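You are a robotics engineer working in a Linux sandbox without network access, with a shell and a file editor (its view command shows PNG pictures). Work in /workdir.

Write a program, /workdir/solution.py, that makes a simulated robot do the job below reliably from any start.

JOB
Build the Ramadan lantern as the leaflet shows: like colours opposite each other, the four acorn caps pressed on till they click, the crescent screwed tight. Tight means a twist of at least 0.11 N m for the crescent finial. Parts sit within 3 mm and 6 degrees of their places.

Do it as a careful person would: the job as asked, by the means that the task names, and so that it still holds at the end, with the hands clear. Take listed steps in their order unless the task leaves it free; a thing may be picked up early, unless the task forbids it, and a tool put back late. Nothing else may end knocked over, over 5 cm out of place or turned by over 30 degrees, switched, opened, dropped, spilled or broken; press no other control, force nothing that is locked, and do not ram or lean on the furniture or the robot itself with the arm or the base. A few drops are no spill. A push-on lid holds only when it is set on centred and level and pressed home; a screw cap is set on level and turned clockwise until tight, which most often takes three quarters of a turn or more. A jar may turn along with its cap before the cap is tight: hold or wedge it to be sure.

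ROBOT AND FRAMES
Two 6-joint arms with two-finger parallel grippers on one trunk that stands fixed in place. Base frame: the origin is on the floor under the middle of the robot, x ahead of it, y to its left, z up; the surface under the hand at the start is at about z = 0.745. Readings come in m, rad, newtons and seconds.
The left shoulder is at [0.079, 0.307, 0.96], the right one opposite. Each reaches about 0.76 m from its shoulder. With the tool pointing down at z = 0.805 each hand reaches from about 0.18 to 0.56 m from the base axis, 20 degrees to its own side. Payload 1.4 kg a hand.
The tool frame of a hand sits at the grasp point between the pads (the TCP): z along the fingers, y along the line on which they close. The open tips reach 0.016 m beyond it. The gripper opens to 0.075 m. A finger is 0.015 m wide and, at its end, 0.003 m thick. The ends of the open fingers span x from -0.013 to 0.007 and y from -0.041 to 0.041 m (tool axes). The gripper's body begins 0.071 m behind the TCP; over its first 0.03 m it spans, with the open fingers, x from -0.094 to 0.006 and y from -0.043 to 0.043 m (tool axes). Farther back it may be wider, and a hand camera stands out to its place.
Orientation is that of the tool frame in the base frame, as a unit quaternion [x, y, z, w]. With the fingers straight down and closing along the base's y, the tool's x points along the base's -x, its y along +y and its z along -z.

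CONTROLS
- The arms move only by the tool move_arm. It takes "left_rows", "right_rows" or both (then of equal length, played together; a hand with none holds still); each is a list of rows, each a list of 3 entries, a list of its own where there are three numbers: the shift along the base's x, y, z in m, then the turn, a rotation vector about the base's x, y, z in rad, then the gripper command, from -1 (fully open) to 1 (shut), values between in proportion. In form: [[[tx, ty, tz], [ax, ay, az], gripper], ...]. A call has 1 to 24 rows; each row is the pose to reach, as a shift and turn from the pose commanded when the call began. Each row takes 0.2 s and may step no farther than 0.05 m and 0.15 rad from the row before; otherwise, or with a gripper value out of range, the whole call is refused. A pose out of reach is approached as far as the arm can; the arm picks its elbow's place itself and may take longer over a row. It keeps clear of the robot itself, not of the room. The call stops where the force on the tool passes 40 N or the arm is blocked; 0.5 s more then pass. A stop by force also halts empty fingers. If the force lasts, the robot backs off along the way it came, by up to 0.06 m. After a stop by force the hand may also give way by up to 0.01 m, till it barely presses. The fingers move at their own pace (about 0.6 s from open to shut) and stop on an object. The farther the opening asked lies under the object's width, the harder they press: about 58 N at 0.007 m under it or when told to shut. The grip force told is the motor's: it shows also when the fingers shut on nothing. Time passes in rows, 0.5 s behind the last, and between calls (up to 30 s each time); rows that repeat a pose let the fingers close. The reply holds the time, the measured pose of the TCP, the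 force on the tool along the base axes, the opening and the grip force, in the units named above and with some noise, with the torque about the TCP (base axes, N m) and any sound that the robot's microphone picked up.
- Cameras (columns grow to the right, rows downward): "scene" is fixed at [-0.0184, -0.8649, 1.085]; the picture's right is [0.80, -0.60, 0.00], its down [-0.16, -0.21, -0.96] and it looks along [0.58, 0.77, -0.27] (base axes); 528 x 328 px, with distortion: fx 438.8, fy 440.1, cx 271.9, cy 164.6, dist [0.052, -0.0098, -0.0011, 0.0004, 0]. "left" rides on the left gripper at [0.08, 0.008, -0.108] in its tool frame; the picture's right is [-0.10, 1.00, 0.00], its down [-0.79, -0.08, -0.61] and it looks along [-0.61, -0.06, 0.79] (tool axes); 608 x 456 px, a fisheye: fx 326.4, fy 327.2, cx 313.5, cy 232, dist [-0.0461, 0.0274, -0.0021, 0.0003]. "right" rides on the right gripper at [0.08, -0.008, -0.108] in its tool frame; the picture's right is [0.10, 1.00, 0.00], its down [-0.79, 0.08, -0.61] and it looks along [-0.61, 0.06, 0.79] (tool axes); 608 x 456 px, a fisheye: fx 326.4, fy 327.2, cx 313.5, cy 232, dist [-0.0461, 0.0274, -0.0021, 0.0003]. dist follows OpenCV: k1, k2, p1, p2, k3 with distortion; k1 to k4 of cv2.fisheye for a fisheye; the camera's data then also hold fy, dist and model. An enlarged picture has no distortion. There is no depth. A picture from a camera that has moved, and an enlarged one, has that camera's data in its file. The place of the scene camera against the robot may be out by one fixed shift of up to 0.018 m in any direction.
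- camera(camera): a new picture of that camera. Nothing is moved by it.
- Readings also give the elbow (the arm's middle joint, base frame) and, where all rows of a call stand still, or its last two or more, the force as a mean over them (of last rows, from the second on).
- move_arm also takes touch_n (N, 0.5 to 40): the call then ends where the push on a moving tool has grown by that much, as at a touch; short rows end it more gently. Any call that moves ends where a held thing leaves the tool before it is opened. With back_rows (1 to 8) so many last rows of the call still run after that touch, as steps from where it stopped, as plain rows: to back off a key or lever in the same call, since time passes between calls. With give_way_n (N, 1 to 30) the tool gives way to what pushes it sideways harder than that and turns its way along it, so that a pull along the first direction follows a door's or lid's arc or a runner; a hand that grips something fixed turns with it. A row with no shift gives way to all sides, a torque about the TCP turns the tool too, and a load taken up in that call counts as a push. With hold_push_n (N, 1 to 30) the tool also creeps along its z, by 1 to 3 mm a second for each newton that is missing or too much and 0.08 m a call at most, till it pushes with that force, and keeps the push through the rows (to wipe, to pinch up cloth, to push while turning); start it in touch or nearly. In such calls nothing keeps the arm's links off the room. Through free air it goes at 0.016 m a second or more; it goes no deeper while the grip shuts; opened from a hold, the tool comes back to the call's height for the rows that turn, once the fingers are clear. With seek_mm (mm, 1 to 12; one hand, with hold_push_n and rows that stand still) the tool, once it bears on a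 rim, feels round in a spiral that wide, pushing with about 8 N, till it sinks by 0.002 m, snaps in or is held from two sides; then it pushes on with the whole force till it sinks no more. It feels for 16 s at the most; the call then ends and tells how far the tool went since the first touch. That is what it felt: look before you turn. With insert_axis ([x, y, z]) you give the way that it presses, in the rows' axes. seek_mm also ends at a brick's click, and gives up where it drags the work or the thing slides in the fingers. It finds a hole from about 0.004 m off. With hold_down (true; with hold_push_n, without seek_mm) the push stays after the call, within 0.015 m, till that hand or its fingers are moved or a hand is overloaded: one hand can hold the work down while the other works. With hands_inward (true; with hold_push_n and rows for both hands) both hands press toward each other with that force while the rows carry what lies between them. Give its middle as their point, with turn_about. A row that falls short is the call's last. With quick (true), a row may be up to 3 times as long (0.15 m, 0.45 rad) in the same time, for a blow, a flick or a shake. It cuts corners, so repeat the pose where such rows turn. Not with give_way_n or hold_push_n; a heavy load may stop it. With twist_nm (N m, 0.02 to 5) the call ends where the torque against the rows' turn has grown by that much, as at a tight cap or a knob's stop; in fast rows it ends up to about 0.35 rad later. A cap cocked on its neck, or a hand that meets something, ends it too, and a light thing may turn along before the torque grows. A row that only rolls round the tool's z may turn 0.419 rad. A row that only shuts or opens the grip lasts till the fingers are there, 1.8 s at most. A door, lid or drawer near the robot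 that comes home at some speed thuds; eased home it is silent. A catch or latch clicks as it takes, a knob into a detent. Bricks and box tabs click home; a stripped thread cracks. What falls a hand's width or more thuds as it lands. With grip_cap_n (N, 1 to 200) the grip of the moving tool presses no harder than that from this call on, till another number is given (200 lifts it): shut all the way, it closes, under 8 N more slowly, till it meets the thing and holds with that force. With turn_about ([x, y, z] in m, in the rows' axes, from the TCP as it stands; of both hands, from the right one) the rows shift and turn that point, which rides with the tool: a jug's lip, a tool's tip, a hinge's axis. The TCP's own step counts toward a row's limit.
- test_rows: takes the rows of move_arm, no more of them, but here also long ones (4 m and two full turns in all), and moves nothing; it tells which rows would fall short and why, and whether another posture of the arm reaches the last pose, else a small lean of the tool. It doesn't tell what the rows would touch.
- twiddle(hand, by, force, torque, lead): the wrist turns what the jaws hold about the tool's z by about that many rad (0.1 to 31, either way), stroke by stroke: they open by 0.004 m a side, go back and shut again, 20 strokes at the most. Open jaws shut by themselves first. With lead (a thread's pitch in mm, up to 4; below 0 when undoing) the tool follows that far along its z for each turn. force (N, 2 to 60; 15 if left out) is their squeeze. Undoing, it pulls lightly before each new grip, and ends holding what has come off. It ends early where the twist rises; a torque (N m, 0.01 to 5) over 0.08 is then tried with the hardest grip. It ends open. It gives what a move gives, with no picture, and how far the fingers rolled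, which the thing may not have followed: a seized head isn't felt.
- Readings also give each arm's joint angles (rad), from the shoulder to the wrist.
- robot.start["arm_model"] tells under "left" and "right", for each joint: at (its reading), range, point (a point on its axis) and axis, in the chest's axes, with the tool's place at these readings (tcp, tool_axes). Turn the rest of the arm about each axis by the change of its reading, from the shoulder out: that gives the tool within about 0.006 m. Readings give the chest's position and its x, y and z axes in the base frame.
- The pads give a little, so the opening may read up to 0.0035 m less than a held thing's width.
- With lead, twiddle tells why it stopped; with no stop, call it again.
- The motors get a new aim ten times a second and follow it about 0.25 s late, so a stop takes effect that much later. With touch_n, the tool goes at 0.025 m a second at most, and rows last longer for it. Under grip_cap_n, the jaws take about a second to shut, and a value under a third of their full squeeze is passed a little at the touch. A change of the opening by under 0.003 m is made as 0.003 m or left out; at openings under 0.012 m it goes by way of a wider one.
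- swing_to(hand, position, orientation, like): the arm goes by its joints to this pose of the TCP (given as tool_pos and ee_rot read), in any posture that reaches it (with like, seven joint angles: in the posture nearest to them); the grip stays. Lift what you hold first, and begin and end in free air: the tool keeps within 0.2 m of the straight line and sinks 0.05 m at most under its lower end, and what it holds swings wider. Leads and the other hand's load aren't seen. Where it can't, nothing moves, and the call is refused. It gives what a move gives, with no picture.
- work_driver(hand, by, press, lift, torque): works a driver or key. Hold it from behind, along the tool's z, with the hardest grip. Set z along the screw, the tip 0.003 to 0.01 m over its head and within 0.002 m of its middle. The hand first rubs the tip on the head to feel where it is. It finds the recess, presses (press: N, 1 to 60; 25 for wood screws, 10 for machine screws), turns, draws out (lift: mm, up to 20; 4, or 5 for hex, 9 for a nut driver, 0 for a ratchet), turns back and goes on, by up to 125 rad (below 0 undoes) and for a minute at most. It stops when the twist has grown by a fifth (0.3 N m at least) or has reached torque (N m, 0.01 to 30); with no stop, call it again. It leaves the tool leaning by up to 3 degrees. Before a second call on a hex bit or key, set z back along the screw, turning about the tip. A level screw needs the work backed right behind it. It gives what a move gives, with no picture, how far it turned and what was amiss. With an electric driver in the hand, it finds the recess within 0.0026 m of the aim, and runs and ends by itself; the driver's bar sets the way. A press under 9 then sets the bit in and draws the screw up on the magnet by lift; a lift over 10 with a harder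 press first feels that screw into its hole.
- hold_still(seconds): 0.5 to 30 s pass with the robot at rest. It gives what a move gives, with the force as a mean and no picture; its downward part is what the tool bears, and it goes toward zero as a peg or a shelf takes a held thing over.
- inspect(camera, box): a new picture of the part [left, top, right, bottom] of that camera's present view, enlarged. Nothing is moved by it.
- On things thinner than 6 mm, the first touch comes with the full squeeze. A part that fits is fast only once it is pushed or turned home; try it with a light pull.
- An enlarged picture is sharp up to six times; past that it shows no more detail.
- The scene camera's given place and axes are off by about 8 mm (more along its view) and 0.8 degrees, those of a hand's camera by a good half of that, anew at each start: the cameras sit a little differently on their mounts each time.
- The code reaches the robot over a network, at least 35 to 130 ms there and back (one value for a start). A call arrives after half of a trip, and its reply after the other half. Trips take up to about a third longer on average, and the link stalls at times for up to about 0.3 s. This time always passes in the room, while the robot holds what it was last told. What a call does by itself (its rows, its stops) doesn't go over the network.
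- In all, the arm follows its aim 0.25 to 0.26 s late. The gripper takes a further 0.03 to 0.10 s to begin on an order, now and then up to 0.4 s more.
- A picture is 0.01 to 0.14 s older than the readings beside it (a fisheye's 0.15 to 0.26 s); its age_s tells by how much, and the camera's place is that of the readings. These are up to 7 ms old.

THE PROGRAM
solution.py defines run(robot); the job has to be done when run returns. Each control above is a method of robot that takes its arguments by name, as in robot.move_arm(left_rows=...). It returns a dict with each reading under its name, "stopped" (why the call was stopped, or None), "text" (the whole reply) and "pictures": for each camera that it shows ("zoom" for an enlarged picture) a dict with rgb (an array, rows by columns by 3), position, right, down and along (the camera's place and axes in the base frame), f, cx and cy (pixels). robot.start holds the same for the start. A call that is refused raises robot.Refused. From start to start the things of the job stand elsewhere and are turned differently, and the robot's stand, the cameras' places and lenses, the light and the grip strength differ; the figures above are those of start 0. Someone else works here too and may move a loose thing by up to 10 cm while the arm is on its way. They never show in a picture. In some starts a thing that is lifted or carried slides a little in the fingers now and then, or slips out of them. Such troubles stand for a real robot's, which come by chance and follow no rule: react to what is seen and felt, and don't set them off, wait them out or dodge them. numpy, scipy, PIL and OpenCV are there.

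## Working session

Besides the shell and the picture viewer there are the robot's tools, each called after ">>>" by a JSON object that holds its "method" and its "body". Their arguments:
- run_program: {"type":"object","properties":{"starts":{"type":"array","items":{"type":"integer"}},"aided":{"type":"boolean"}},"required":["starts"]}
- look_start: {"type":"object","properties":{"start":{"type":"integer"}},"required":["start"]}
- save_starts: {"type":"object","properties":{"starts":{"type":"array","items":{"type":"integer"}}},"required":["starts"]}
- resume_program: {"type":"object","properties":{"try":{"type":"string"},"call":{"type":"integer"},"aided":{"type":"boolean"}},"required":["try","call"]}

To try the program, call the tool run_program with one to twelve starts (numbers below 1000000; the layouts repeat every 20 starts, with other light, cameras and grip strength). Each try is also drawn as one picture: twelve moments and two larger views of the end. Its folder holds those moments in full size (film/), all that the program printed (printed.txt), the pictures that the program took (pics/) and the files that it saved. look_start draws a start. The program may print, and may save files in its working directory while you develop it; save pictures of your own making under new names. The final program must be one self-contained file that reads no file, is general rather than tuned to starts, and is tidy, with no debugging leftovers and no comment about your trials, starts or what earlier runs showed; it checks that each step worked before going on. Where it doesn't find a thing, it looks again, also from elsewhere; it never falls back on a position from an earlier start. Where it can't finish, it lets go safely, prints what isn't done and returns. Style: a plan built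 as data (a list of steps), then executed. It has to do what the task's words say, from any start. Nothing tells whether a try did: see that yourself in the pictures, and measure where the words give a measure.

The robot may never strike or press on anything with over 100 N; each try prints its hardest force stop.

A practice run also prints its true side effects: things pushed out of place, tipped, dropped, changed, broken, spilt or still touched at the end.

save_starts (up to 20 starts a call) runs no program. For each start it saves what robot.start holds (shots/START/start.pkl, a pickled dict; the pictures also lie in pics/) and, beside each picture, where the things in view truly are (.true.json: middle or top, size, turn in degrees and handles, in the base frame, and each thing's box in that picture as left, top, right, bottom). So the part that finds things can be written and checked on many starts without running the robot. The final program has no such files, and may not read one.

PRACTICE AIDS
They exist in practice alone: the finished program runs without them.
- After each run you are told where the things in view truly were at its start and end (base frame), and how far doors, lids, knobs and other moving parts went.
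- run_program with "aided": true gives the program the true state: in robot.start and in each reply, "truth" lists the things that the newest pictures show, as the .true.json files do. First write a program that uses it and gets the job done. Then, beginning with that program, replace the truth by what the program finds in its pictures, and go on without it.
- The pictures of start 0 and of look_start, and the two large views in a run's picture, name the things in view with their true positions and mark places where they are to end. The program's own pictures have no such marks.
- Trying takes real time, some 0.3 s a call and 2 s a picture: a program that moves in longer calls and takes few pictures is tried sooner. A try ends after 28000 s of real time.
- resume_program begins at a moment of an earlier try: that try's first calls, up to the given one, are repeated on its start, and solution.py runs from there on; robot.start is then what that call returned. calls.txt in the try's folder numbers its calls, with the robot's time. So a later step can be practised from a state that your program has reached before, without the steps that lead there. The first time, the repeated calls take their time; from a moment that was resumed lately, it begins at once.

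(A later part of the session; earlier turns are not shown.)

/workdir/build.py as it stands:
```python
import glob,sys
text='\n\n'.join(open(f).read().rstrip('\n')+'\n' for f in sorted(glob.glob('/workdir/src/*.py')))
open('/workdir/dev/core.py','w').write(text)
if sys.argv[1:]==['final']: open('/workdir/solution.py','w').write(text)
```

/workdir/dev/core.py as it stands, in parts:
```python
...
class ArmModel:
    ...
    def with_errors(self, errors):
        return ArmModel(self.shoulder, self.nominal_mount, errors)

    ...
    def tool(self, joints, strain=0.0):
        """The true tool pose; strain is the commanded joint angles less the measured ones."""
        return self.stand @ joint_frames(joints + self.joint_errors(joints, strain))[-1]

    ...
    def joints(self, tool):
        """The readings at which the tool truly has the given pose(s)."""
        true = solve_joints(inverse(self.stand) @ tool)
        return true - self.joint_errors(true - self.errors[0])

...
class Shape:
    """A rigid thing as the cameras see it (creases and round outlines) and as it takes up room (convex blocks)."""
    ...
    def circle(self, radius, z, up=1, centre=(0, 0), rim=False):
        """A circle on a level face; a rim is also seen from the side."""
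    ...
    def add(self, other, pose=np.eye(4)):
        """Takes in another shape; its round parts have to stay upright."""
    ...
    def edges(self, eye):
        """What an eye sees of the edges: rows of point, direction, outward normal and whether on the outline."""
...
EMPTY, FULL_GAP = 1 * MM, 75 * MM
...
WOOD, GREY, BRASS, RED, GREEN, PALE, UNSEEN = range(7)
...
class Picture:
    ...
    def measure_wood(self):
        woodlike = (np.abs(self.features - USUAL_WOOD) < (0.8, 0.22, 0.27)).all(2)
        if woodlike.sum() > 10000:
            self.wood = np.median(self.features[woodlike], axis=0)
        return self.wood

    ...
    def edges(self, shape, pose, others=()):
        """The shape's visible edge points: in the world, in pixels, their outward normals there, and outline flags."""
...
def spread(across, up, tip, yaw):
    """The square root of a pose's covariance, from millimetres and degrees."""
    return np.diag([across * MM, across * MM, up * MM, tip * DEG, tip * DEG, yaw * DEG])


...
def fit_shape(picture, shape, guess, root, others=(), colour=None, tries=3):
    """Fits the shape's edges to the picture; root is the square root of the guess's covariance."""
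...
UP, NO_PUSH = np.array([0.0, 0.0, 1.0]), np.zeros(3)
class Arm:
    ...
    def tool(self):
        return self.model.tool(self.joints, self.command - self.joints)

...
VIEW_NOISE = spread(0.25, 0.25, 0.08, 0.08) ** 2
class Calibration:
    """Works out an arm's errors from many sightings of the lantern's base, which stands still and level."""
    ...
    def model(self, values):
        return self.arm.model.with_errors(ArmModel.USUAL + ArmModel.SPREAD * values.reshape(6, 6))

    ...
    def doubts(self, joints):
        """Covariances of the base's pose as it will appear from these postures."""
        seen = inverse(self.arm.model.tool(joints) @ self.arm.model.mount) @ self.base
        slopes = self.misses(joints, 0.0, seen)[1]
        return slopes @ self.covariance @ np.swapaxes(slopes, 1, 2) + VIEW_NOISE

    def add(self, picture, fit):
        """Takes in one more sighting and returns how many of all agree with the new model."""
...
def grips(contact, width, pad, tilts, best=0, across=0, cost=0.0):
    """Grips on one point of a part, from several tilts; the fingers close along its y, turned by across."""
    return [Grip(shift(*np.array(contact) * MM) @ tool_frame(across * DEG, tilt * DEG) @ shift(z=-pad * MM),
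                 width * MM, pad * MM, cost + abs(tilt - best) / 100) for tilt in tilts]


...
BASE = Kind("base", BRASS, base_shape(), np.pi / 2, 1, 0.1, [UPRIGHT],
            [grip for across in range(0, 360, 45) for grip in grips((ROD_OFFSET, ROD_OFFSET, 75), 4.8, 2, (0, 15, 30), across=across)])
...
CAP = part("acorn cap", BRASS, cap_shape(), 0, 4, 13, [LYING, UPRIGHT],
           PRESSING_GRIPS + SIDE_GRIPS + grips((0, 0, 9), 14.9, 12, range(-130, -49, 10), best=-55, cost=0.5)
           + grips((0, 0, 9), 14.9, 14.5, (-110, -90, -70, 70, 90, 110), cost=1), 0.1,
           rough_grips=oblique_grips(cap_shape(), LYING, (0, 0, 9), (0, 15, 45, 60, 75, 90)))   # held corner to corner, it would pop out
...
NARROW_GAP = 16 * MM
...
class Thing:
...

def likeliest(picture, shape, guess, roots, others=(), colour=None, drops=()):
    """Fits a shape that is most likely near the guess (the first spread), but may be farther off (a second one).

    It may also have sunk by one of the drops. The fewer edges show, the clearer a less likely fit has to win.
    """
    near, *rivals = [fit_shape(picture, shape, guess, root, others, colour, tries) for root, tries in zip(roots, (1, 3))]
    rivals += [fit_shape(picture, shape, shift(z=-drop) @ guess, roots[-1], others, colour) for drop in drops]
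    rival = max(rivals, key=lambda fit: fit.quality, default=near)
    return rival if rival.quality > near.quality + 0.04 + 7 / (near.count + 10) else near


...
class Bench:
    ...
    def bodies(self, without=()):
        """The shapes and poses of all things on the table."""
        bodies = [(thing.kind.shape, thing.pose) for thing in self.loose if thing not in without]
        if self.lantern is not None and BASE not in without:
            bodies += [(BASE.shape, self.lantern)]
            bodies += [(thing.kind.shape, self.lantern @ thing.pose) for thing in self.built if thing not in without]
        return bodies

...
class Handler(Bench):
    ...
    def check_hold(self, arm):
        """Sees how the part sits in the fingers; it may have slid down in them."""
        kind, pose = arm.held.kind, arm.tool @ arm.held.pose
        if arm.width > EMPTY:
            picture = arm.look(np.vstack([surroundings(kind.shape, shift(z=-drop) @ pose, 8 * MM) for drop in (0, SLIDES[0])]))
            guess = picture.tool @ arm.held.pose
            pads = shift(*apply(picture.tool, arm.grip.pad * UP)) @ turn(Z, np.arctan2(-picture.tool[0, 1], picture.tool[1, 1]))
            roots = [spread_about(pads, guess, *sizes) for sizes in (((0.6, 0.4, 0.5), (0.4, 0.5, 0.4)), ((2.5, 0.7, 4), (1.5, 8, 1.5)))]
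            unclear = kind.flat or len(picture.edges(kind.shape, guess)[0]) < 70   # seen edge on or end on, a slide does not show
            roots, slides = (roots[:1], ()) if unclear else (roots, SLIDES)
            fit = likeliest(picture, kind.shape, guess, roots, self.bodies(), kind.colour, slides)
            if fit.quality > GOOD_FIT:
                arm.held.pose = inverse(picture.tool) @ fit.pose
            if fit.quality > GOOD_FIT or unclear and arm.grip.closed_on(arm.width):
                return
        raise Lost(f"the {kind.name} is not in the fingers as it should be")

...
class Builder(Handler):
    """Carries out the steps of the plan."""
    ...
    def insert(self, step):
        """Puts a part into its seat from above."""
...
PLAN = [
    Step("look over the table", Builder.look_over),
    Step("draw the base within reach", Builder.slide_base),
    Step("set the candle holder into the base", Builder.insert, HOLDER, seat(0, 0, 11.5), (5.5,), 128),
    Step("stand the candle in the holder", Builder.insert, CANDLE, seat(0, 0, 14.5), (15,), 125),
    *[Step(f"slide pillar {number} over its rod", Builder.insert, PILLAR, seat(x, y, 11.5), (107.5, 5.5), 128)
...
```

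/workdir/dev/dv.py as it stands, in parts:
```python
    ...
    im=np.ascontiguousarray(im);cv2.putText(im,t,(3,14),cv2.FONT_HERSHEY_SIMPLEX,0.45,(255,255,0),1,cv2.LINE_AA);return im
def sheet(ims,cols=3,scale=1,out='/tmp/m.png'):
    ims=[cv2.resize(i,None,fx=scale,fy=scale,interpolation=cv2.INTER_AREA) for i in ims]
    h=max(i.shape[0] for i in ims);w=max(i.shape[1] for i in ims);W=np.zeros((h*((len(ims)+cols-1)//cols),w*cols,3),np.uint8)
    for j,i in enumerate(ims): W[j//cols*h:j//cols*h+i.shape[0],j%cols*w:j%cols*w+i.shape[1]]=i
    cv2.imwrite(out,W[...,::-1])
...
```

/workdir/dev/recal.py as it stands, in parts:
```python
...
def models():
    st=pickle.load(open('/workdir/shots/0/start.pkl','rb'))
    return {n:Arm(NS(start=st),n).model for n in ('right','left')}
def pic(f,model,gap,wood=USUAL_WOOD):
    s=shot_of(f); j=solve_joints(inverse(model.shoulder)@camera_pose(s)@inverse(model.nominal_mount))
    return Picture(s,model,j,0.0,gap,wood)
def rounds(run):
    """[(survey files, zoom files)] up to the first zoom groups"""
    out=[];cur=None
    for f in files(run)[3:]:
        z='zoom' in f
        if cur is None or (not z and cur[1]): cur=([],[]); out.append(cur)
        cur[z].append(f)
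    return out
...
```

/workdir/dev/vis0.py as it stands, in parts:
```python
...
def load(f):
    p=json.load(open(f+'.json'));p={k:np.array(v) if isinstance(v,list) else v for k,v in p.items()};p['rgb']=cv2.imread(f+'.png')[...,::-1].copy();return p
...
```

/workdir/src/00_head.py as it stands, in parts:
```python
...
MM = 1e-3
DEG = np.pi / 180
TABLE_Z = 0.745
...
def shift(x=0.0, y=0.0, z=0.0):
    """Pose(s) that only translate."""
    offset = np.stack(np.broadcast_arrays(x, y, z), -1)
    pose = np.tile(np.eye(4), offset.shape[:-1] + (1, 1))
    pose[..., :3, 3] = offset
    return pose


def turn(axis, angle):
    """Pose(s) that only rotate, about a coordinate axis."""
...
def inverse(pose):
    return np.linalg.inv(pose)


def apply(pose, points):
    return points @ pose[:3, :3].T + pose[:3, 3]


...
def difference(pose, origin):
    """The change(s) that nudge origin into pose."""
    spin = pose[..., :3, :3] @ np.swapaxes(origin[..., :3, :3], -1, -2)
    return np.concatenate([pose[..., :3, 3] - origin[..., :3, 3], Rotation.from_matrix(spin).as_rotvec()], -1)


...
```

```bash
cd /workdir && export OMP_NUM_THREADS=1 OPENBLAS_NUM_THREADS=1 && python3 build.py && cat > /tmp/d80.py <<'E'
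import sys; sys.path.insert(0,'/workdir/dev')
from recal import *
np.set_printoptions(suppress=True,precision=1,linewidth=160)
run='038_start80'
M=models(); R=rounds(run)
print([(len(a),len(b)) for a,b in R[:4]])
L=shift(.446,-.078,TABLE_Z)@turn(Z,-113*DEG)
# right arm's calibration
zooms=R[2][1][:12]
arm=NS(model=M['right']); C=Calibration(arm,L)
for f in zooms:
    p=pic(f,arm.model,FULL_GAP)
    root=np.linalg.cholesky(C.doubts(p.joints[None])[0]+4*VIEW_NOISE)
    fit=fit_shape(p,BASE.shape,L,root)
    n=C.add(p,fit) if fit.quality>.55 else '-'
    print(os.path.basename(f),'%.2f'%fit.quality,n)
    if n!='-' and n>=10: break
pickle.dump(arm.model.errors,open('/tmp/e80.pkl','wb'))
print(arm.model.errors*1e3)
E
python3 /tmp/d80.py
```

```text
[(12, 1), (4, 10), (4, 153), (19, 3)]
088_zoom.png 0.71 1Traceback (most recent call last):
  File "/tmp/d80.py", line 15, in <module>
    n=C.add(p,fit) if fit.quality>.55 else '-'
      ~~~~~^^^^^^^
  File "/workdir/dev/core.py", line 960, in add
    misses, slopes = self.misses(joints, strains, seen)
                     ~~~~~~~~~~~^^^^^^^^^^^^^^^^^^^^^^^
  File "/workdir/dev/core.py", line 945, in misses
    rows.append(difference(model.tool(joints, strains) @ model.mount @ seen, self.base))
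                           ~~~~~~~~~~^^^^^^^^^^^^^^^^^
  File "/workdir/dev/core.py", line 196, in tool
    return self.stand @ joint_frames(joints + self.joint_errors(joints, strain))[-1]
                                              ~~~~~~~~~~~~~~~~~^^^^^^^^^^^^^^^^
  File "/workdir/dev/core.py", line 191, in joint_errors
    torque = gravity_torques(joints) + JOINT_STIFFNESS * strain
                                       ~~~~~~~~~~~~~~~~^~~~~~~~
ValueError: operands could not be broadcast together with shapes (6,) (2,) 
```

```bash
cd /workdir && export OMP_NUM_THREADS=1 OPENBLAS_NUM_THREADS=1 && sed -i 's/return Picture(s,model,j,0.0,gap,wood)/return Picture(s,model,j,np.zeros(6),gap,wood)/' dev/recal.py && python3 /tmp/d80.py && cat > /tmp/d80b.py <<'E'
import sys; sys.path.insert(0,'/workdir/dev')
from recal import *
np.set_printoptions(suppress=True,precision=1,linewidth=160)
M=models()['right'].with_errors(pickle.load(open('/tmp/e80.pkl','rb')))
L=shift(.375,-.024,TABLE_Z)@turn(Z,6*DEG)
built=[Thing(s.kind,s.seat) for s in PLAN[2:15]]
shape=Shape().add(BASE.shape)
for t in built: shape.add(t.kind.shape,t.pose)
seat=PLAN[15].seat
print('seat',seat[:3,3]*1e3, (L@seat)[:3,3]*1e3)
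wood=pic('runs/038_start80/pics/653_right.png',M,NARROW_GAP).measure_wood()
for f in ['038_start80/pics/628_zoom','038_start80/pics/631_zoom','038_start80/pics/632_zoom','039_start80/pics/642_zoom','039_start80/pics/643_right']:
    p=pic(f'runs/{f}.png',M,0.0133,wood)
    print(f,'tool',p.tool[:3,3]*1e3,'z axis',p.tool[:3,2]*10, 'joints',p.joints/DEG)
    for name,root in (('usual',spread(1.2,.4,.15,.6)),('wide',spread(5,.7,.2,3)),('free',spread(5,4,1,3))):
        fit=fit_shape(p,shape,L,root)
        print('   ',name,'q %.2f n %d'%(fit.quality,fit.count),difference(fit.pose,L)/np.repeat([MM,DEG],3),'seat in tool',(inverse(p.tool)@fit.pose@seat)[:3,3]*1e3, 'tool over seat',(inverse(fit.pose@seat)@p.tool)[:3,3]*1e3)
    guess=shift(*apply(p.tool,12*MM*UP))@shift(z=-9*MM)
    fit=fit_shape(p,CAP.shape,guess,spread(3,3,8,1),[(shape,L)] if 0 else [],BRASS)
    print('    cap q %.2f n %d'%(fit.quality,fit.count),'in tool',(inverse(p.tool)@fit.pose)[:3,3]*1e3,'axis',fit.pose[:3,2]*10,'world',fit.pose[:3,3]*1e3)
E
python3 /tmp/d80b.py
```

```text
[(12, 1), (4, 10), (4, 153), (19, 3)]
088_zoom.png 0.71 1
091_zoom.png 0.69 2
093_zoom.png 0.76 3
096_zoom.png 0.77 4
098_zoom.png 0.73 5
100_zoom.png 0.70 6
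103_zoom.png 0.73 7
105_zoom.png 0.72 8
107_zoom.png 0.72 9
110_zoom.png 0.74 10
[[ -5.3  -5.1  -0.8  33.1 -42.4 -50.2]
 [ -1.   -4.7  -2.6  -3.8   4.6   0.2]
 [  3.    2.4   3.3   0.1   5.1   2.8]
 [  0.    1.1   0.5   3.6  -2.3   0. ]
 [  8.4  -0.6  -1.   -6.9 -11.7  -6.1]
 [ -4.4  -2.8   0.9  -0.4  -1.3  -0.3]]
seat [-40.   40.  109.5] [331.   11.6 854.5]
038_start80/pics/628_zoom tool [338.7 -76.4 904.9] z axis [ 4.   8.5 -3.3] joints [ 25.1  -4.7 157.7 -41.1 -35.7 -12.7]
    usual q 0.62 n 831 [-0.9  2.6  0.2 -0.1  0.2 -0.2] seat in tool [20.9 46.1 91. ] tool over seat [ -1.3 -91.3  50. ]
    wide q 0.62 n 831 [-1.   2.6  0.2 -0.1  0.2 -0.2] seat in tool [20.8 46.1 91. ] tool over seat [ -1.3 -91.3  50. ]
    free q 0.62 n 837 [-1.   2.6  0.1 -0.1  0.2 -0.2] seat in tool [20.9 46.1 91.1] tool over seat [ -1.4 -91.4  50. ]
    cap q 0.84 n 73 in tool [ 6.  -0.3 18.4] axis [-0.9 -2.4  9.7] world [345.5 -62.6 893.2]
038_start80/pics/631_zoom tool [333.6 -73.5 880.9] z axis [ 3.9  8.6 -3.3] joints [ 25.9   2.3 160.4 -51.  -35.5 -12.2]
    usual q 0.58 n 168 [-0.3  2.9  0.4 -0.2  0.1 -0.1] seat in tool [-1.7 39.  83.5] tool over seat [ -6.5 -88.3  25.7]
    wide q 0.60 n 169 [-0.1  3.6  0.5 -0.2  0.1 -0. ] seat in tool [-1.9 39.1 84.1] tool over seat [ -6.8 -88.9  25.7]
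    free q 0.59 n 169 [-0.2  3.4  0.5 -0.2  0.1 -0.1] seat in tool [-1.9 39.1 84. ] tool over seat [ -6.7 -88.8  25.7]
    cap q 0.26 n 111 in tool [ 7.7 -0.6 14.9] axis [-0.  0. 10.] world [338.9 -63.2 868.7]
038_start80/pics/632_zoom tool [333.6 -73.5 880.9] z axis [ 3.9  8.6 -3.3] joints [ 25.9   2.3 160.4 -51.  -35.5 -12.2]
    usual q 0.62 n 1012 [-0.5  2.4  0.4  0.1  0.1 -0.1] seat in tool [-1.5 38.7 82.6] tool over seat [ -6.3 -87.2  26. ]
    wide q 0.62 n 1012 [-0.5  2.5  0.4  0.1  0.1 -0.1] seat in tool [-1.5 38.7 82.7] tool over seat [ -6.3 -87.3  26. ]
    free q 0.62 n 1012 [-0.6  2.5  0.4  0.1  0.2 -0.1] seat in tool [-1.6 38.7 82.7] tool over seat [ -6.4 -87.3  26. ]
    cap q 0.31 n 66 in tool [ 5.7 -0.3 19. ] axis [-0.9 -2.3  9.7] world [340.5 -58.9 869.3]
039_start80/pics/642_zoom tool [331.2 -72.4 879.3] z axis [ 3.8  8.2 -4.3] joints [ 28.7  -2.  156.7 -36.8 -30.8 -15.9]
    usual q 0.64 n 272 [ 0.5  0.9  0.3 -0.  -0.  -0.3] seat in tool [-11.9  35.3  80.5] tool over seat [ -8.9 -84.8  24.6]
    wide q 0.64 n 276 [ 0.5  1.   0.3 -0.  -0.  -0.4] seat in tool [-12.   35.3  80.6] tool over seat [ -8.9 -84.8  24.5]
    free q 0.64 n 277 [ 0.5  1.   0.3 -0.  -0.  -0.4] seat in tool [-12.   35.3  80.6] tool over seat [ -9.  -84.8  24.5]
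    cap q 0.81 n 68 in tool [ 5.8 -0.2 18.5] axis [-0.8 -1.8  9.8] world [337.6 -59.6 866.2]
039_start80/pics/643_right tool [331.2 -72.4 879.3] z axis [ 3.8  8.2 -4.3] joints [ 28.7  -2.  156.7 -36.8 -30.8 -16. ]
    usual q 0.67 n 1025 [ 0.7  1.5 -0.1 -0.   0.1 -0.3] seat in tool [-11.9  35.2  81.2] tool over seat [ -9.5 -85.3  24.8]
    wide q 0.67 n 1027 [ 0.8  1.7 -0.2 -0.1  0.1 -0.3] seat in tool [-12.   35.2  81.5] tool over seat [ -9.6 -85.5  24.9]
    free q 0.68 n 1025 [ 0.7  1.6 -0.3 -0.2  0.2 -0.3] seat in tool [-12.   35.1  81.7] tool over seat [ -9.8 -85.7  24.7]
    cap q 0.65 n 72 in tool [ 8.  -0.7 16.7] axis [-0.5 -1.   9.9] world [337.  -62.2 865. ]
```

```bash
cd /workdir && sed -n 104,168p solution.py && cat > solution.py <<'E'
def run(robot):
    print(robot.start["text"])
    r = robot.move_arm(right_rows=[[[0, 0, 0], [0, 0, 0], 1.0]] * 2)
    print(r["text"][:900])
    r = robot.move_arm(right_rows=[[[0, 0, 0.01 * k], [0, 0, 0], 1.0] for k in (1, 2, 3, 3, 3)])
    print(r["text"][:900])
E
```

```text
# ---------------------------------------------------------------------------- kinematics

SHOULDER_X, SHOULDER_Y, SHOULDER_Z = 0.06, 0.3, 0.96
JOINT_AXES = (Z, Y, Y, Y, X, Z)
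LINKS = ((0.02, 0, 0), (0, 0, 0.264), (-0.06, 0, 0.245), (0, 0, 0.074), (0, 0, 0), (0.044, 0, 0.1663))
JOINT_LOW = np.array([-1.9, -1.536, 0.035, -1.536, -1.536, -2.06])
JOINT_HIGH = np.array([1.9, 2.06, 3.05, 1.536, 1.536, 2.06])
JOINT_MIDDLE = np.array([0.0, 0.5, 1.5, 1.0, 0.0, 0.0])
JOINT_STIFFNESS = np.array([80.0, 80.0, 80.0, 10.0, 10.0, 10.0])
LINK_MASSES = ((1, 1.25, (0, 0, 0.132)), (2, 0.9, (-0.05, 0, 0.125)), (3, 0.45, (0, 0, 0.055)),
               (4, 0.35, (0, 0, 0.005)), (5, 0.46, (0.012, 0, 0.099)))


def joint_frames(joints):
    """The frames behind each of the six joints, and the tool's, relative to the shoulder."""
    frames, pose = [], np.eye(4)
    for index, (axis, link) in enumerate(zip(JOINT_AXES, LINKS)):
        frames.append(pose @ turn(axis, joints[..., index]))
        pose = frames[-1] @ shift(*link)
    return frames + [pose]


def solve_joints(tool):
    """Joint angles for tool pose(s) relative to the shoulder; NaN where the arm is too short."""
    wrist = (tool @ shift(*-np.array(LINKS[5])))[..., :3, 3]
    swing = np.arctan2(wrist[..., 1], wrist[..., 0])
    local = turn(Z, -swing) @ tool
    pitch = np.arctan2(local[..., 0, 2], local[..., 2, 2]) % (2 * np.pi)
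    out = np.hypot(wrist[..., 0], wrist[..., 1]) - LINKS[0][0] - LINKS[3][2] * np.sin(pitch)
    up = wrist[..., 2] - LINKS[3][2] * np.cos(pitch)
    upper, fore = LINKS[1][2], np.linalg.norm(LINKS[2])
    cosine = (out ** 2 + up ** 2 - upper ** 2 - fore ** 2) / (2 * upper * fore)
    bend = np.arccos(np.where(np.abs(cosine) < 1, cosine, np.nan))
    lift = np.arctan2(out, up) - np.arctan2(fore * np.sin(bend), upper + fore * np.cos(bend))
    elbow = bend - np.arctan2(LINKS[2][0], LINKS[2][2])
    return np.stack([swing, lift, elbow, pitch - lift - elbow, -np.arcsin(local[..., 1, 2].clip(-1, 1)),
                     np.arctan2(local[..., 1, 0], local[..., 1, 1])], -1)


def joint_room(joints):
    """How far (rad) postures are from a joint limit or a stretched elbow; negative if out of reach."""
    room = np.minimum(joints - JOINT_LOW, JOINT_HIGH - joints).min(-1)
    return np.nan_to_num(np.minimum(room, 0.5 * (joints[..., 2] - 0.55)), nan=-1.0)


def gravity_torques(joints):
    frames = joint_frames(joints)
    torques = np.zeros(joints.shape)
    for link, mass, centre in LINK_MASSES:
        place = (frames[link] @ shift(*centre))[..., :3, 3]
        for j in range(link + 1):
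            lever, axis = place - frames[j][..., :3, 3], frames[j][..., :3, JOINT_AXES[j]]
            torques[..., j] += 9.81 * mass * (axis[..., 0] * lever[..., 1] - axis[..., 1] * lever[..., 0])
    return torques


def strain_for(joints, force, point):
    """How far the commands have to pass the joints for a point of the tool to push with that force."""
    *frames, tool = joint_frames(joints)
    place = (tool @ shift(*point))[..., :3, 3]
    levers = [np.cross(frame[..., :3, axis], place - frame[..., :3, 3]) for frame, axis in zip(frames, JOINT_AXES)]
    return np.stack([(lever * force).sum(-1) for lever in levers], -1) / JOINT_STIFFNESS
```

>>> {"method": "resume_program", "body": {"try": "038_start80", "call": 583}}

```text
start 80: the program ran to its end; ended at 1260 s after 2 calls; force stops 0; side effects: fanous acorn0 is still touched; picture: runs/040_start80/film.png
truly, at the start (base frame, m): brass lantern base middle [0.446, -0.078, 0.805], turned -113.0 degrees; grooved pillar middle [0.349, 0.107, 0.797], turned -90.0 degrees; grooved pillar middle [0.413, 0.107, 0.797], turned -90.0 degrees; grooved pillar middle [0.477, 0.107, 0.797], turned -90.0 degrees; grooved pillar middle [0.541, 0.107, 0.797], turned -90.0 degrees; red glass pane middle [0.385, 0.307, 0.794], turned -90.0 degrees; green glass pane middle [0.385, 0.202, 0.794], turned -90.0 degrees; green glass pane middle [0.505, 0.307, 0.794], turned -90.0 degrees; red glass pane middle [0.505, 0.202, 0.794], turned -90.0 degrees; candle holder middle [0.436, -0.394, 0.759], turned 167.0 degrees; battery candle middle [0.374, -0.35, 0.781], turned 69.0 degrees; lantern top plate middle [0.487, -0.303, 0.758], turned -90.0 degrees; lantern dome middle [0.541, -0.486,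 0.786], turned -128.0 degrees; acorn cap middle [0.313, -0.367, 0.757], turned 33.0 degrees; acorn cap middle [0.354, -0.397, 0.757], turned 136.0 degrees; acorn cap middle [0.611, -0.35, 0.752], turned 13.0 degrees
truly, at the end (base frame, m): brass lantern base middle [0.376, -0.024, 0.805], turned -174.0 degrees; grooved pillar middle [0.411, 0.02, 0.804], turned -174.0 degrees; grooved pillar middle [0.419, -0.06, 0.804], turned -175.0 degrees; grooved pillar middle [0.331, 0.012, 0.804], turned -174.0 degrees; grooved pillar middle [0.339, -0.068, 0.804], turned -174.0 degrees; green glass pane middle [0.379, -0.063, 0.806], turned 6.0 degrees; green glass pane middle [0.371, 0.016, 0.806], turned 6.0 degrees; red glass pane middle [0.335, -0.027, 0.806], turned -84.0 degrees; lantern top plate middle [0.375, -0.024, 0.86], turned 96.0 degrees; lantern dome middle [0.541, -0.486, 0.786], turned -128.0 degrees; acorn cap middle [0.332, -0.066, 0.898], turned -40.0 degrees; acorn cap middle [0.411, 0.02, 0.865], turned -105.0 degrees; acorn cap middle [0.419, -0.06, 0.865], turned -55.0 degrees; acorn cap middle [0.563, -0.361, 0.757], turned 1.0 degrees; crescent finial middle [0.368, -0.294, 0.756], turned 129.0 degrees; pane tray middle [0.445, 0.217, 0.758], turned -90.0 degrees
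t: 1257.6
left_tool_pos: [0.2407, 0.344, 0.9976]
left_ee_rot: [0.004, 1.0, 0.013, 0.02]
left_ft_force: [0.3, 0.5, 0.6]
left_moment: [0.02, 0.04, 0.02]
left_grip_width: 0.0275
left_grip_force: 0.0
left_joint angles: [-0.178, -0.204, 0.0, 1.932, 1.368, 1.59, -0.187]
left_elbow: [0.027, 0.2941, 1.2191]
right_tool_pos: [0.3289, -0.068, 0.8866]
right_ee_rot: [-0.439, 0.712, 0.282, 0.47]
right_ft_force: [-1.4, -1.1, 0.7]
right_moment: [-0.04, 0.03, 0.0]
right_grip_width: 0.0133
right_grip_force: 57.4
right_joint angles: [0.499, -0.035, 0.0, 2.735, -0.644, 1.033, -0.278]
right_elbow: [0.0689, -0.295, 1.2241]
right joints allow a turn about the tool's z of: [2.443, -1.745]
chest position: [-0.0002, 0.0001, 0.9602]
chest axes: [[1.0, 0.0, 0.0], [0.0, 1.0, 0.0], [0.0, 0.0, 1.0]]
t: 1258.6
left_tool_pos: [0.2407, 0.344, 0.9976]
left_ee_rot: [0.004, 1.0, 0.013, 0.02]
left_ft_force: [1.1, -0.7, -0.2]
left_mean force: [0.06, -0.02, -0.19]
left_moment: [0.01, -0.02, 0.02]
left_grip_width: 0.0275
left_grip_force: 0.1
left_joint angles: [-0.178, -0.204, 0.0, 1.932, 1.368, 1.59, -0.187]
left_elbow: [0.027, 0.2941, 1.2191]
right_tool_pos: [0.3288, -0.0679, 0.8866]
right_ee_rot: [-0.44, 0.712, 0.282, 0.469]
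right_ft_force: [-0.2, -0.3, 1.0]
right_mean force: [-0.57, -0.82, 0.43]
right_moment: [-0.03, 0.01, 0.05]
right_grip_width: 0.0133
right_grip_force: 57.7
right_joint angles: [0.499, -0.035, 0.0, 2.735, -0.644, 1.033, -0.278]
right_elbow: [0.0689, -0.295, 1.2241]
right joints allow a turn about the tool's z of: [2.443, -1.745]
chest position: [-0.0002, 0.0001, 0.9602]
chest axes: [[1.0, 0.0, 0.0], [0.0, 1.0, 0.0], [0.0, 0.0, 1.0]]
t: 1260.2
left_tool_pos: [0.2407, 0.344, 0.9976]
left_ee_rot: [0.004, 1.0, 0.013, 0.02]
left_ft_force: [1.3, 0.5, -0.6]
left_mean force: [0.74, 0.04, -0.2]
left_moment: [0.05, -0.05, 0.0]
left_grip_width: 0.0275
left_grip_force: 0.0
left_joint angles: [-0.178, -0.204, 0.0, 1.932, 1.368, 1.59, -0.187]
left_elbow: [0.027, 0.2941, 1.2191]
right_tool_pos: [0.3261, -0.0699, 0.9095]
right_ee_rot: [-0.439, 0.716, 0.282, 0.463]
right_ft_force: [0.8, 0.3, -2.9]
right_mean force: [-0.37, 0.62, -4.34]
right_moment: [0.02, -0.03, 0.01]
right_grip_width: 0.0133
right_grip_force: 57.9
right_joint angles: [0.497, -0.154, 0.0, 2.69, -0.466, 1.031, -0.278]
right_elbow: [0.0421, -0.31, 1.2208]
right joints allow a turn about the tool's z of: [2.443, -1.745]
chest position: [-0.0002, 0.0001, 0.9602]
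chest axes: [[1.0, 0.0, 0.0], [0.0, 1.0, 0.0], [0.0, 0.0, 1.0]]
```

```bash
cd /workdir && cp dev/final_037.py solution.py; cat runs/040_start80/printed.txt
```

```text
t: 1257.6
left_tool_pos: [0.2407, 0.344, 0.9976]
left_ee_rot: [0.004, 1.0, 0.013, 0.02]
left_ft_force: [0.3, 0.5, 0.6]
left_moment: [0.02, 0.04, 0.02]
left_grip_width: 0.0275
left_grip_force: 0.0
left_joint angles: [-0.178, -0.204, 0.0, 1.932, 1.368, 1.59, -0.187]
left_elbow: [0.027, 0.2941, 1.2191]
right_tool_pos: [0.3289, -0.068, 0.8866]
right_ee_rot: [-0.439, 0.712, 0.282, 0.47]
right_ft_force: [-1.4, -1.1, 0.7]
right_moment: [-0.04, 0.03, 0.0]
right_grip_width: 0.0133
right_grip_force: 57.4
right_joint angles: [0.499, -0.035, 0.0, 2.735, -0.644, 1.033, -0.278]
right_elbow: [0.0689, -0.295, 1.2241]
right joints allow a turn about the tool's z of: [2.443, -1.745]
chest position: [-0.0002, 0.0001, 0.9602]
chest axes: [[1.0, 0.0, 0.0], [0.0, 1.0, 0.0], [0.0, 0.0, 1.0]]
t: 1258.6
left_tool_pos: [0.2407, 0.344, 0.9976]
left_ee_rot: [0.004, 1.0, 0.013, 0.02]
left_ft_force: [1.1, -0.7, -0.2]
left_mean force: [0.06, -0.02, -0.19]
left_moment: [0.01, -0.02, 0.02]
left_grip_width: 0.0275
left_grip_force: 0.1
left_joint angles: [-0.178, -0.204, 0.0, 1.932, 1.368, 1.59, -0.187]
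left_elbow: [0.027, 0.2941, 1.2191]
right_tool_pos: [0.3288, -0.0679, 0.8866]
right_ee_rot: [-0.44, 0.712, 0.282, 0.469]
right_ft_force: [-0.2, -0.3, 1.0]
right_mean force: [-0.57, -0.82, 0.43]
right_moment: [-0.03, 0.01, 0.05]
right_grip_width: 0.0133
right_grip_force: 57.7
right_joint angles: [0.499, -0.035, 0.0, 2.735, -0.644, 1.033, -0.278]
right_elbow: [0.0689, -0.295, 1.2241]
right joints allow a turn about the tool's z of: [2.443, -1.745]
chest position: [-0.0002, 0.0001, 0.9602]
chest axes: [[1.0, 0.0, 0.0], [0.0, 1.0, 0.0], [0.0, 0.0, 1.0]]
t: 1260.2
left_tool_pos: [0.2407, 0.344, 0.9976]
left_ee_rot: [0.004, 1.0, 0.013, 0.02]
left_ft_force: [1.3, 0.5, -0.6]
left_mean force: [0.74, 0.04, -0.2]
left_moment: [0.05, -0.05, 0.0]
left_grip_width: 0.0275
left_grip_force: 0.0
left_joint angles: [-0.178, -0.204, 0.0, 1.932, 1.368, 1.59, -0.187]
left_elbow: [0.027, 0.2941, 1.2191]
right_tool_pos: [0.3261, -0.0699, 0.9095]
right_ee_rot: [-0.439, 0.716, 0.282, 0.463]
right_ft_force: [0.8, 0.3, -2.9]
right_mean force: [-0.37, 0.62, -4.34]
right_moment: [0.02, -0.03, 0.01]
right_grip_width: 0.0133
right_grip_force: 57.9
right_joint angles: [0.497, -0.154, 0.0, 2.69, -0.466, 1.031, -0.278]
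right_elbow: [0.0421, -0.31, 1.2208]
right joints allow a turn about the tool's z of: [2.443, -1.745]
chest position: [-0.0002, 0.0001, 0.9602]
chest axes: [[1.0, 0.0, 0.0], [0.0, 1.0, 0.0], [0.0, 0.0, 1.0]]
```

```bash
cd /workdir && export OMP_NUM_THREADS=1 OPENBLAS_NUM_THREADS=1 && cat > /tmp/d80c.py <<'E'
import sys; sys.path.insert(0,'/workdir/dev')
from recal import *
import core
np.set_printoptions(suppress=True,precision=1,linewidth=160)
M=models()['right'].with_errors(pickle.load(open('/tmp/e80.pkl','rb')))
L=shift(.3745,-.0215,TABLE_Z)@turn(Z,6*DEG)
wood=pic('runs/038_start80/pics/653_right.png',M,NARROW_GAP).measure_wood()
B=Builder.__new__(Builder); B.lantern=L; B.built=[Thing(s.kind,s.seat) for s in PLAN[2:15]]; B.loose=[]
old=core.fit_shape
def loud(p,shape,guess,root,*a,**k):
    f=old(p,shape,guess,root,*a,**k)
    print('      q %.2f n %d sur %.1f'%(f.quality,f.count,f.surprise),'in tool',(inverse(p.tool)@f.pose)[:3,3]*1e3,'axis tilt %.1f'%(np.arccos(-(inverse(p.tool)@f.pose)[2,2])/DEG))
    return f
core.fit_shape=loud
tiles=[]
for tilt in (70,75):
    grip=grips((0,0,9),14.9,12,[tilt])[0]
    arm=NS(held=Thing(CAP,inverse(grip.pose)),grip=grip,width=.0133)
    print('grip',tilt,arm.held.pose[:3,3]*1e3)
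    for f in ['038_start80/pics/625_zoom','038_start80/pics/627_zoom','038_start80/pics/631_zoom','039_start80/pics/642_zoom']:
        p=pic(f'runs/{f}.png',M,0.0133,wood); arm.tool=p.tool; arm.look=lambda pts:p
        try: B.check_hold(arm)
        except Trouble as t: print(t)
        w=p.tool@arm.held.pose
        print('  ',f,'held',arm.held.pose[:3,3]*1e3,'tilt %.1f'%(np.arccos(-arm.held.pose[2,2])/DEG),'world',w[:3,3]*1e3,w[:3,2]*10)
        im=cv2.cvtColor(p.rgb,cv2.COLOR_RGB2BGR); im=(255*(im/255.)**.6).astype(np.uint8)
        for u,v in p.edges(CAP.shape,w)[1]: cv2.circle(im,(int(u),int(v)),2,(0,0,255),-1)
        tiles.append(cv2.resize(im,(330,330)))
cv2.imwrite('/tmp/m.png',np.vstack([np.hstack(tiles[:4]),np.hstack(tiles[4:])]))
E
python3 /tmp/d80c.py
```

```text
grip 70 [ 8.5  0.  15.1]
      q 0.71 n 111 sur 2.7 in tool [ 7.8 -0.6 14.7] axis tilt 71.0
      q 0.73 n 111 sur 0.9 in tool [ 7.8 -0.6 14.6] axis tilt 71.3
      q 0.72 n 111 sur 2.2 in tool [ 7.8 -0.6 14.7] axis tilt 71.3
      q 0.72 n 111 sur 4.1 in tool [ 7.8 -0.6 14.8] axis tilt 71.3
      q 0.47 n 88 sur 3.1 in tool [-1.7 -0.1 29.8] axis tilt 63.8
   038_start80/pics/625_zoom held [ 7.8 -0.6 14.7] tilt 71.0 world [ 358.1 -445.1  801.2] [ 8.1  5.9 -0.1]
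      q 0.72 n 111 sur 0.4 in tool [ 7.8 -0.6 14.6] axis tilt 71.2
      q 0.72 n 111 sur 0.1 in tool [ 7.9 -0.6 14.5] axis tilt 71.3
      q 0.72 n 111 sur 2.0 in tool [ 7.9 -0.6 14.5] axis tilt 71.3
      q 0.11 n 112 sur 1.5 in tool [27.4 -0.2 20.9] axis tilt 69.5
      q 0.17 n 112 sur 1.5 in tool [27.8 -0.2 20. ] axis tilt 69.5
   038_start80/pics/627_zoom held [ 7.8 -0.6 14.6] tilt 71.2 world [344.1 -66.6 892.8] [-0.1  0.1 10. ]
      q 0.26 n 111 sur 0.5 in tool [ 7.8 -0.6 14.8] axis tilt 71.0
      q 0.26 n 111 sur 0.1 in tool [ 7.7 -0.6 14.9] axis tilt 70.9
      q 0.50 n 92 sur 3.2 in tool [21.1 -0.8 14.3] axis tilt 65.5
      q 0.58 n 108 sur 3.3 in tool [21.4 -0.8 13.8] axis tilt 66.2
      q 0.39 n 62 sur 2.3 in tool [25.2 -0.8 17.9] axis tilt 84.2
   038_start80/pics/631_zoom held [21.4 -0.8 13.8] tilt 66.2 world [336.9 -68.3 856.2] [ 0.1 -0.9 10. ]
      q 0.52 n 108 sur 2.2 in tool [20.9 -0.9 13.6] axis tilt 66.2
      q 0.58 n 112 sur 3.0 in tool [22.1  0.2  8.9] axis tilt 66.4
      q 0.55 n 59 sur 0.5 in tool [26.9 -0.4 17.1] axis tilt 66.3
      q 0.51 n 23 sur 0.9 in tool [36.9 -0.9 23.2] axis tilt 63.6
      q 0.00 n 0 sur 0.0 in tool [43.  -0.1 24.1] axis tilt 66.2
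   039_start80/pics/642_zoom held [20.9 -0.9 13.6] tilt 66.2 world [334.  -69.9 854.7] [ 0.2  0.2 10. ]
grip 75 [ 8.7  0.  14.3]
      q 0.49 n 110 sur 2.5 in tool [ 7.7 -0.6 14.1] axis tilt 75.6
      q 0.72 n 111 sur 1.0 in tool [ 7.8 -0.6 14.6] axis tilt 71.3
      q 0.72 n 111 sur 2.2 in tool [ 7.8 -0.6 14.7] axis tilt 71.3
      q 0.72 n 111 sur 4.1 in tool [ 7.8 -0.6 14.8] axis tilt 71.3
      q 0.47 n 87 sur 3.3 in tool [-4.9 -0.3 35.4] axis tilt 63.6
   038_start80/pics/625_zoom held [ 7.8 -0.6 14.6] tilt 71.3 world [ 358.1 -445.1  801.2] [ 8.1  5.9 -0.1]
      q 0.72 n 111 sur 0.3 in tool [ 7.9 -0.6 14.6] axis tilt 71.3
      q 0.72 n 111 sur 0.1 in tool [ 7.9 -0.6 14.5] axis tilt 71.3
      q 0.72 n 111 sur 2.0 in tool [ 7.9 -0.6 14.5] axis tilt 71.3
      q 0.11 n 112 sur 1.5 in tool [27.4 -0.2 20.9] axis tilt 69.6
      q 0.17 n 112 sur 1.5 in tool [27.8 -0.3 19.9] axis tilt 69.5
   038_start80/pics/627_zoom held [ 7.9 -0.6 14.6] tilt 71.3 world [344.1 -66.6 892.8] [-0.1  0.1 10. ]
      q 0.26 n 111 sur 0.6 in tool [ 7.8 -0.6 14.8] axis tilt 71.0
      q 0.27 n 111 sur 0.1 in tool [ 7.7 -0.6 14.9] axis tilt 70.9
      q 0.50 n 92 sur 3.2 in tool [21.1 -0.8 14.3] axis tilt 65.5
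      q 0.58 n 108 sur 3.3 in tool [21.4 -0.8 13.8] axis tilt 66.2
      q 0.32 n 72 sur 2.1 in tool [24.5 -0.6 18.8] axis tilt 80.8
   038_start80/pics/631_zoom held [21.4 -0.8 13.8] tilt 66.2 world [336.9 -68.3 856.2] [ 0.1 -0.9 10. ]
      q 0.52 n 108 sur 2.2 in tool [20.9 -0.9 13.6] axis tilt 66.2
      q 0.58 n 112 sur 3.0 in tool [22.1  0.2  8.9] axis tilt 66.4
      q 0.55 n 59 sur 0.5 in tool [26.9 -0.4 17.2] axis tilt 66.1
      q 0.51 n 23 sur 0.9 in tool [36.9 -0.9 23.2] axis tilt 63.6
      q 0.00 n 0 sur 0.0 in tool [43.  -0.1 24.1] axis tilt 66.2
   039_start80/pics/642_zoom held [20.9 -0.9 13.6] tilt 66.2 world [334.  -70.  854.7] [ 0.2  0.2 10. ]
```

View /tmp/m.png

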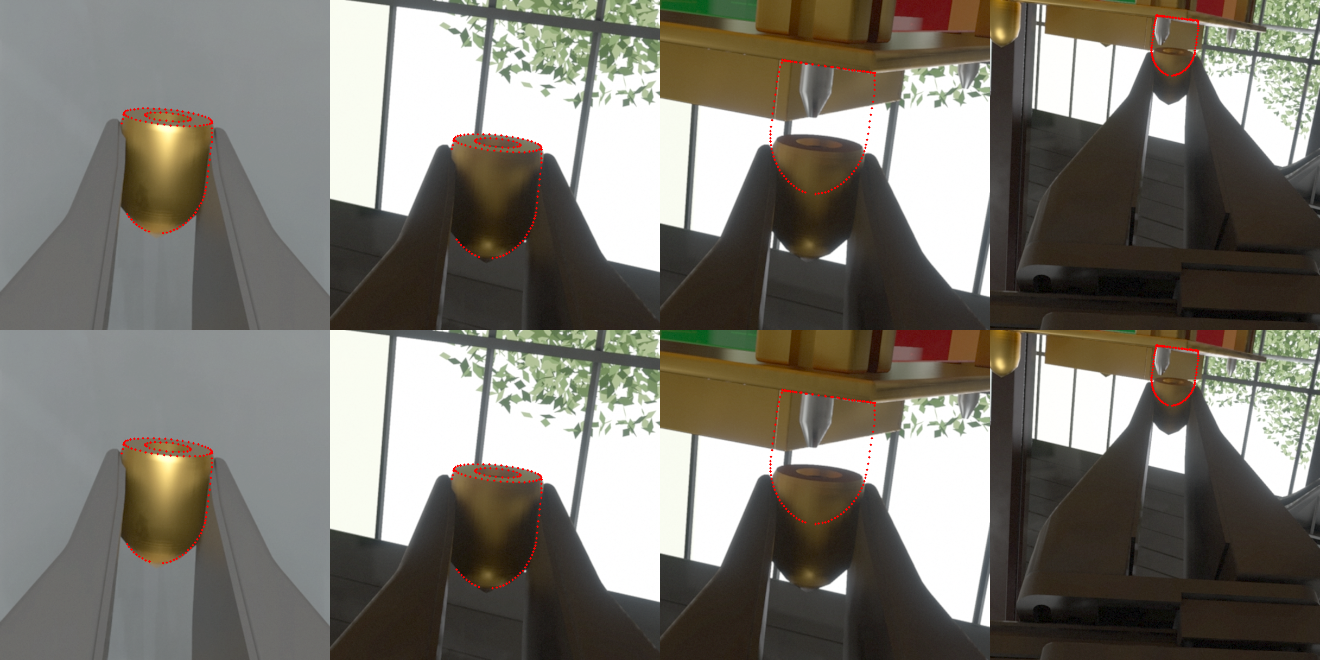

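```bash
cd /workdir && export OMP_NUM_THREADS=1 OPENBLAS_NUM_THREADS=1 && cat dev/ed.py | head -20 && grep -n "def likeliest" src/* && PYTHONPATH=dev python3 - <<'E'
import re
def sub(f,a,b):
    s=open(f).read(); assert s.count(a)==1,(f,a,s.count(a)); open(f,'w').write(s.replace(a,b))
sub('src/70_bench.py','''def likeliest(picture, shape, guess, roots, others=(), colour=None, drops=()):''','''def likeliest(picture, shape, guess, roots, others=(), colour=None, drops=(), felt=False):''')
sub('src/70_bench.py','''has to win.
    """
    near, *rivals = [fit_shape(picture, shape, guess, root, others, colour, tries) for root, tries in zip(roots, (1, 3))]
''','''has to win.
    A thing that is felt to be there need not show its colour at the guess, since it may be seen against the light.
    """
    near = fit_shape(picture, shape, guess, roots[0], others, None if felt else colour, 1)
    rivals = [fit_shape(picture, shape, guess, root, others, colour) for root in roots[1:]]
''')
sub('src/80_hands.py','''fit = likeliest(picture, kind.shape, guess, roots, self.bodies(), kind.colour, slides)''','''fit = likeliest(picture, kind.shape, guess, roots, self.bodies(), kind.colour, slides, felt=not unclear)''')
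E
python3 build.py && python3 /tmp/d80c.py | grep -v "^      q" ; diff dev/core.py dev/final_037.py
```

```text
def sub(f,a,b,n=1):
    f='/workdir/'+f;s=open(f).read(); assert a in s,(f,a); open(f,'w').write(s.replace(a,b,n))
def span(f,a,b,new):
    f='/workdir/'+f;s=open(f).read(); i=s.index(a); j=s.index(b,i) if b else len(s); open(f,'w').write(s[:i]+new+s[j:])
src/70_bench.py:38:def likeliest(picture, shape, guess, roots, others=(), colour=None, drops=()):
grip 70 [ 8.5  0.  15.1]
   038_start80/pics/625_zoom held [ 7.8 -0.6 14.7] tilt 71.0 world [ 358.  -445.1  801.2] [ 8.1  5.9 -0.1]
   038_start80/pics/627_zoom held [ 7.9 -0.6 14.6] tilt 71.2 world [344.1 -66.6 892.8] [-0.1  0.1 10. ]
   038_start80/pics/631_zoom held [ 7.8 -0.6 14.8] tilt 71.0 world [338.9 -63.3 868.7] [-0.   0.1 10. ]
   039_start80/pics/642_zoom held [ 7.5 -0.6 15.1] tilt 71.1 world [336.4 -63.3 866.1] [0.2 1.1 9.9]
grip 75 [ 8.7  0.  14.3]
   038_start80/pics/625_zoom held [ 7.8 -0.6 14.6] tilt 71.3 world [ 358.1 -445.1  801.2] [ 8.1  5.9 -0.1]
   038_start80/pics/627_zoom held [ 7.9 -0.6 14.6] tilt 71.3 world [344.1 -66.6 892.8] [-0.1  0.1 10. ]
   038_start80/pics/631_zoom held [ 7.8 -0.6 14.8] tilt 71.0 world [338.9 -63.3 868.7] [-0.   0.1 10. ]
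   039_start80/pics/642_zoom held [ 7.5 -0.6 15. ] tilt 71.1 world [336.4 -63.3 866.1] [0.2 1.1 9.9]
1462c1462
< def likeliest(picture, shape, guess, roots, others=(), colour=None, drops=(), felt=False):
---
> def likeliest(picture, shape, guess, roots, others=(), colour=None, drops=()):
1466d1465
<     A thing that is felt to be there need not show its colour at the guess, since it may be seen against the light.
1468,1469c1467
<     near = fit_shape(picture, shape, guess, roots[0], others, None if felt else colour, 1)
<     rivals = [fit_shape(picture, shape, guess, root, others, colour) for root in roots[1:]]
---
>     near, *rivals = [fit_shape(picture, shape, guess, root, others, colour, tries) for root, tries in zip(roots, (1, 3))]
1963c1961
<             fit = likeliest(picture, kind.shape, guess, roots, self.bodies(), kind.colour, slides, felt=not unclear)
---
>             fit = likeliest(picture, kind.shape, guess, roots, self.bodies(), kind.colour, slides)
```

View /tmp/m.png

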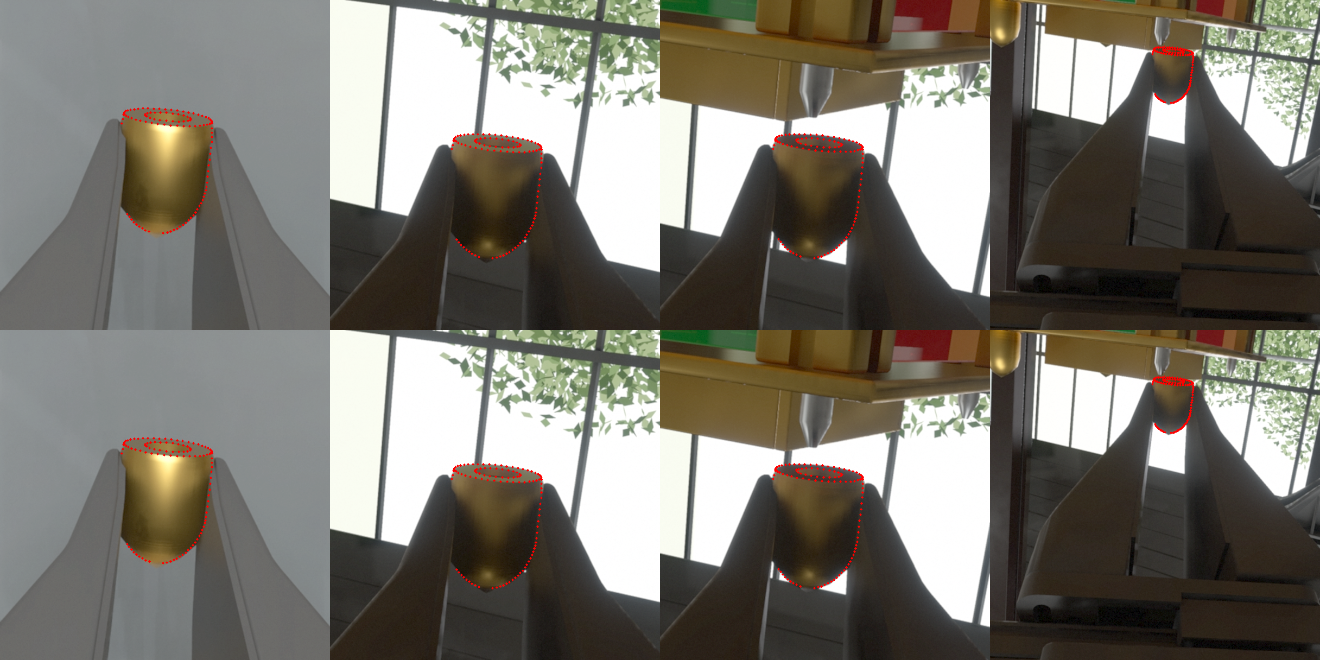

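```bash
cd /workdir && python3 build.py final && cp solution.py dev/final_041.py && python3 -m py_compile solution.py && diff solution.py dev/final_037.py | wc -l
```

```text
15
```

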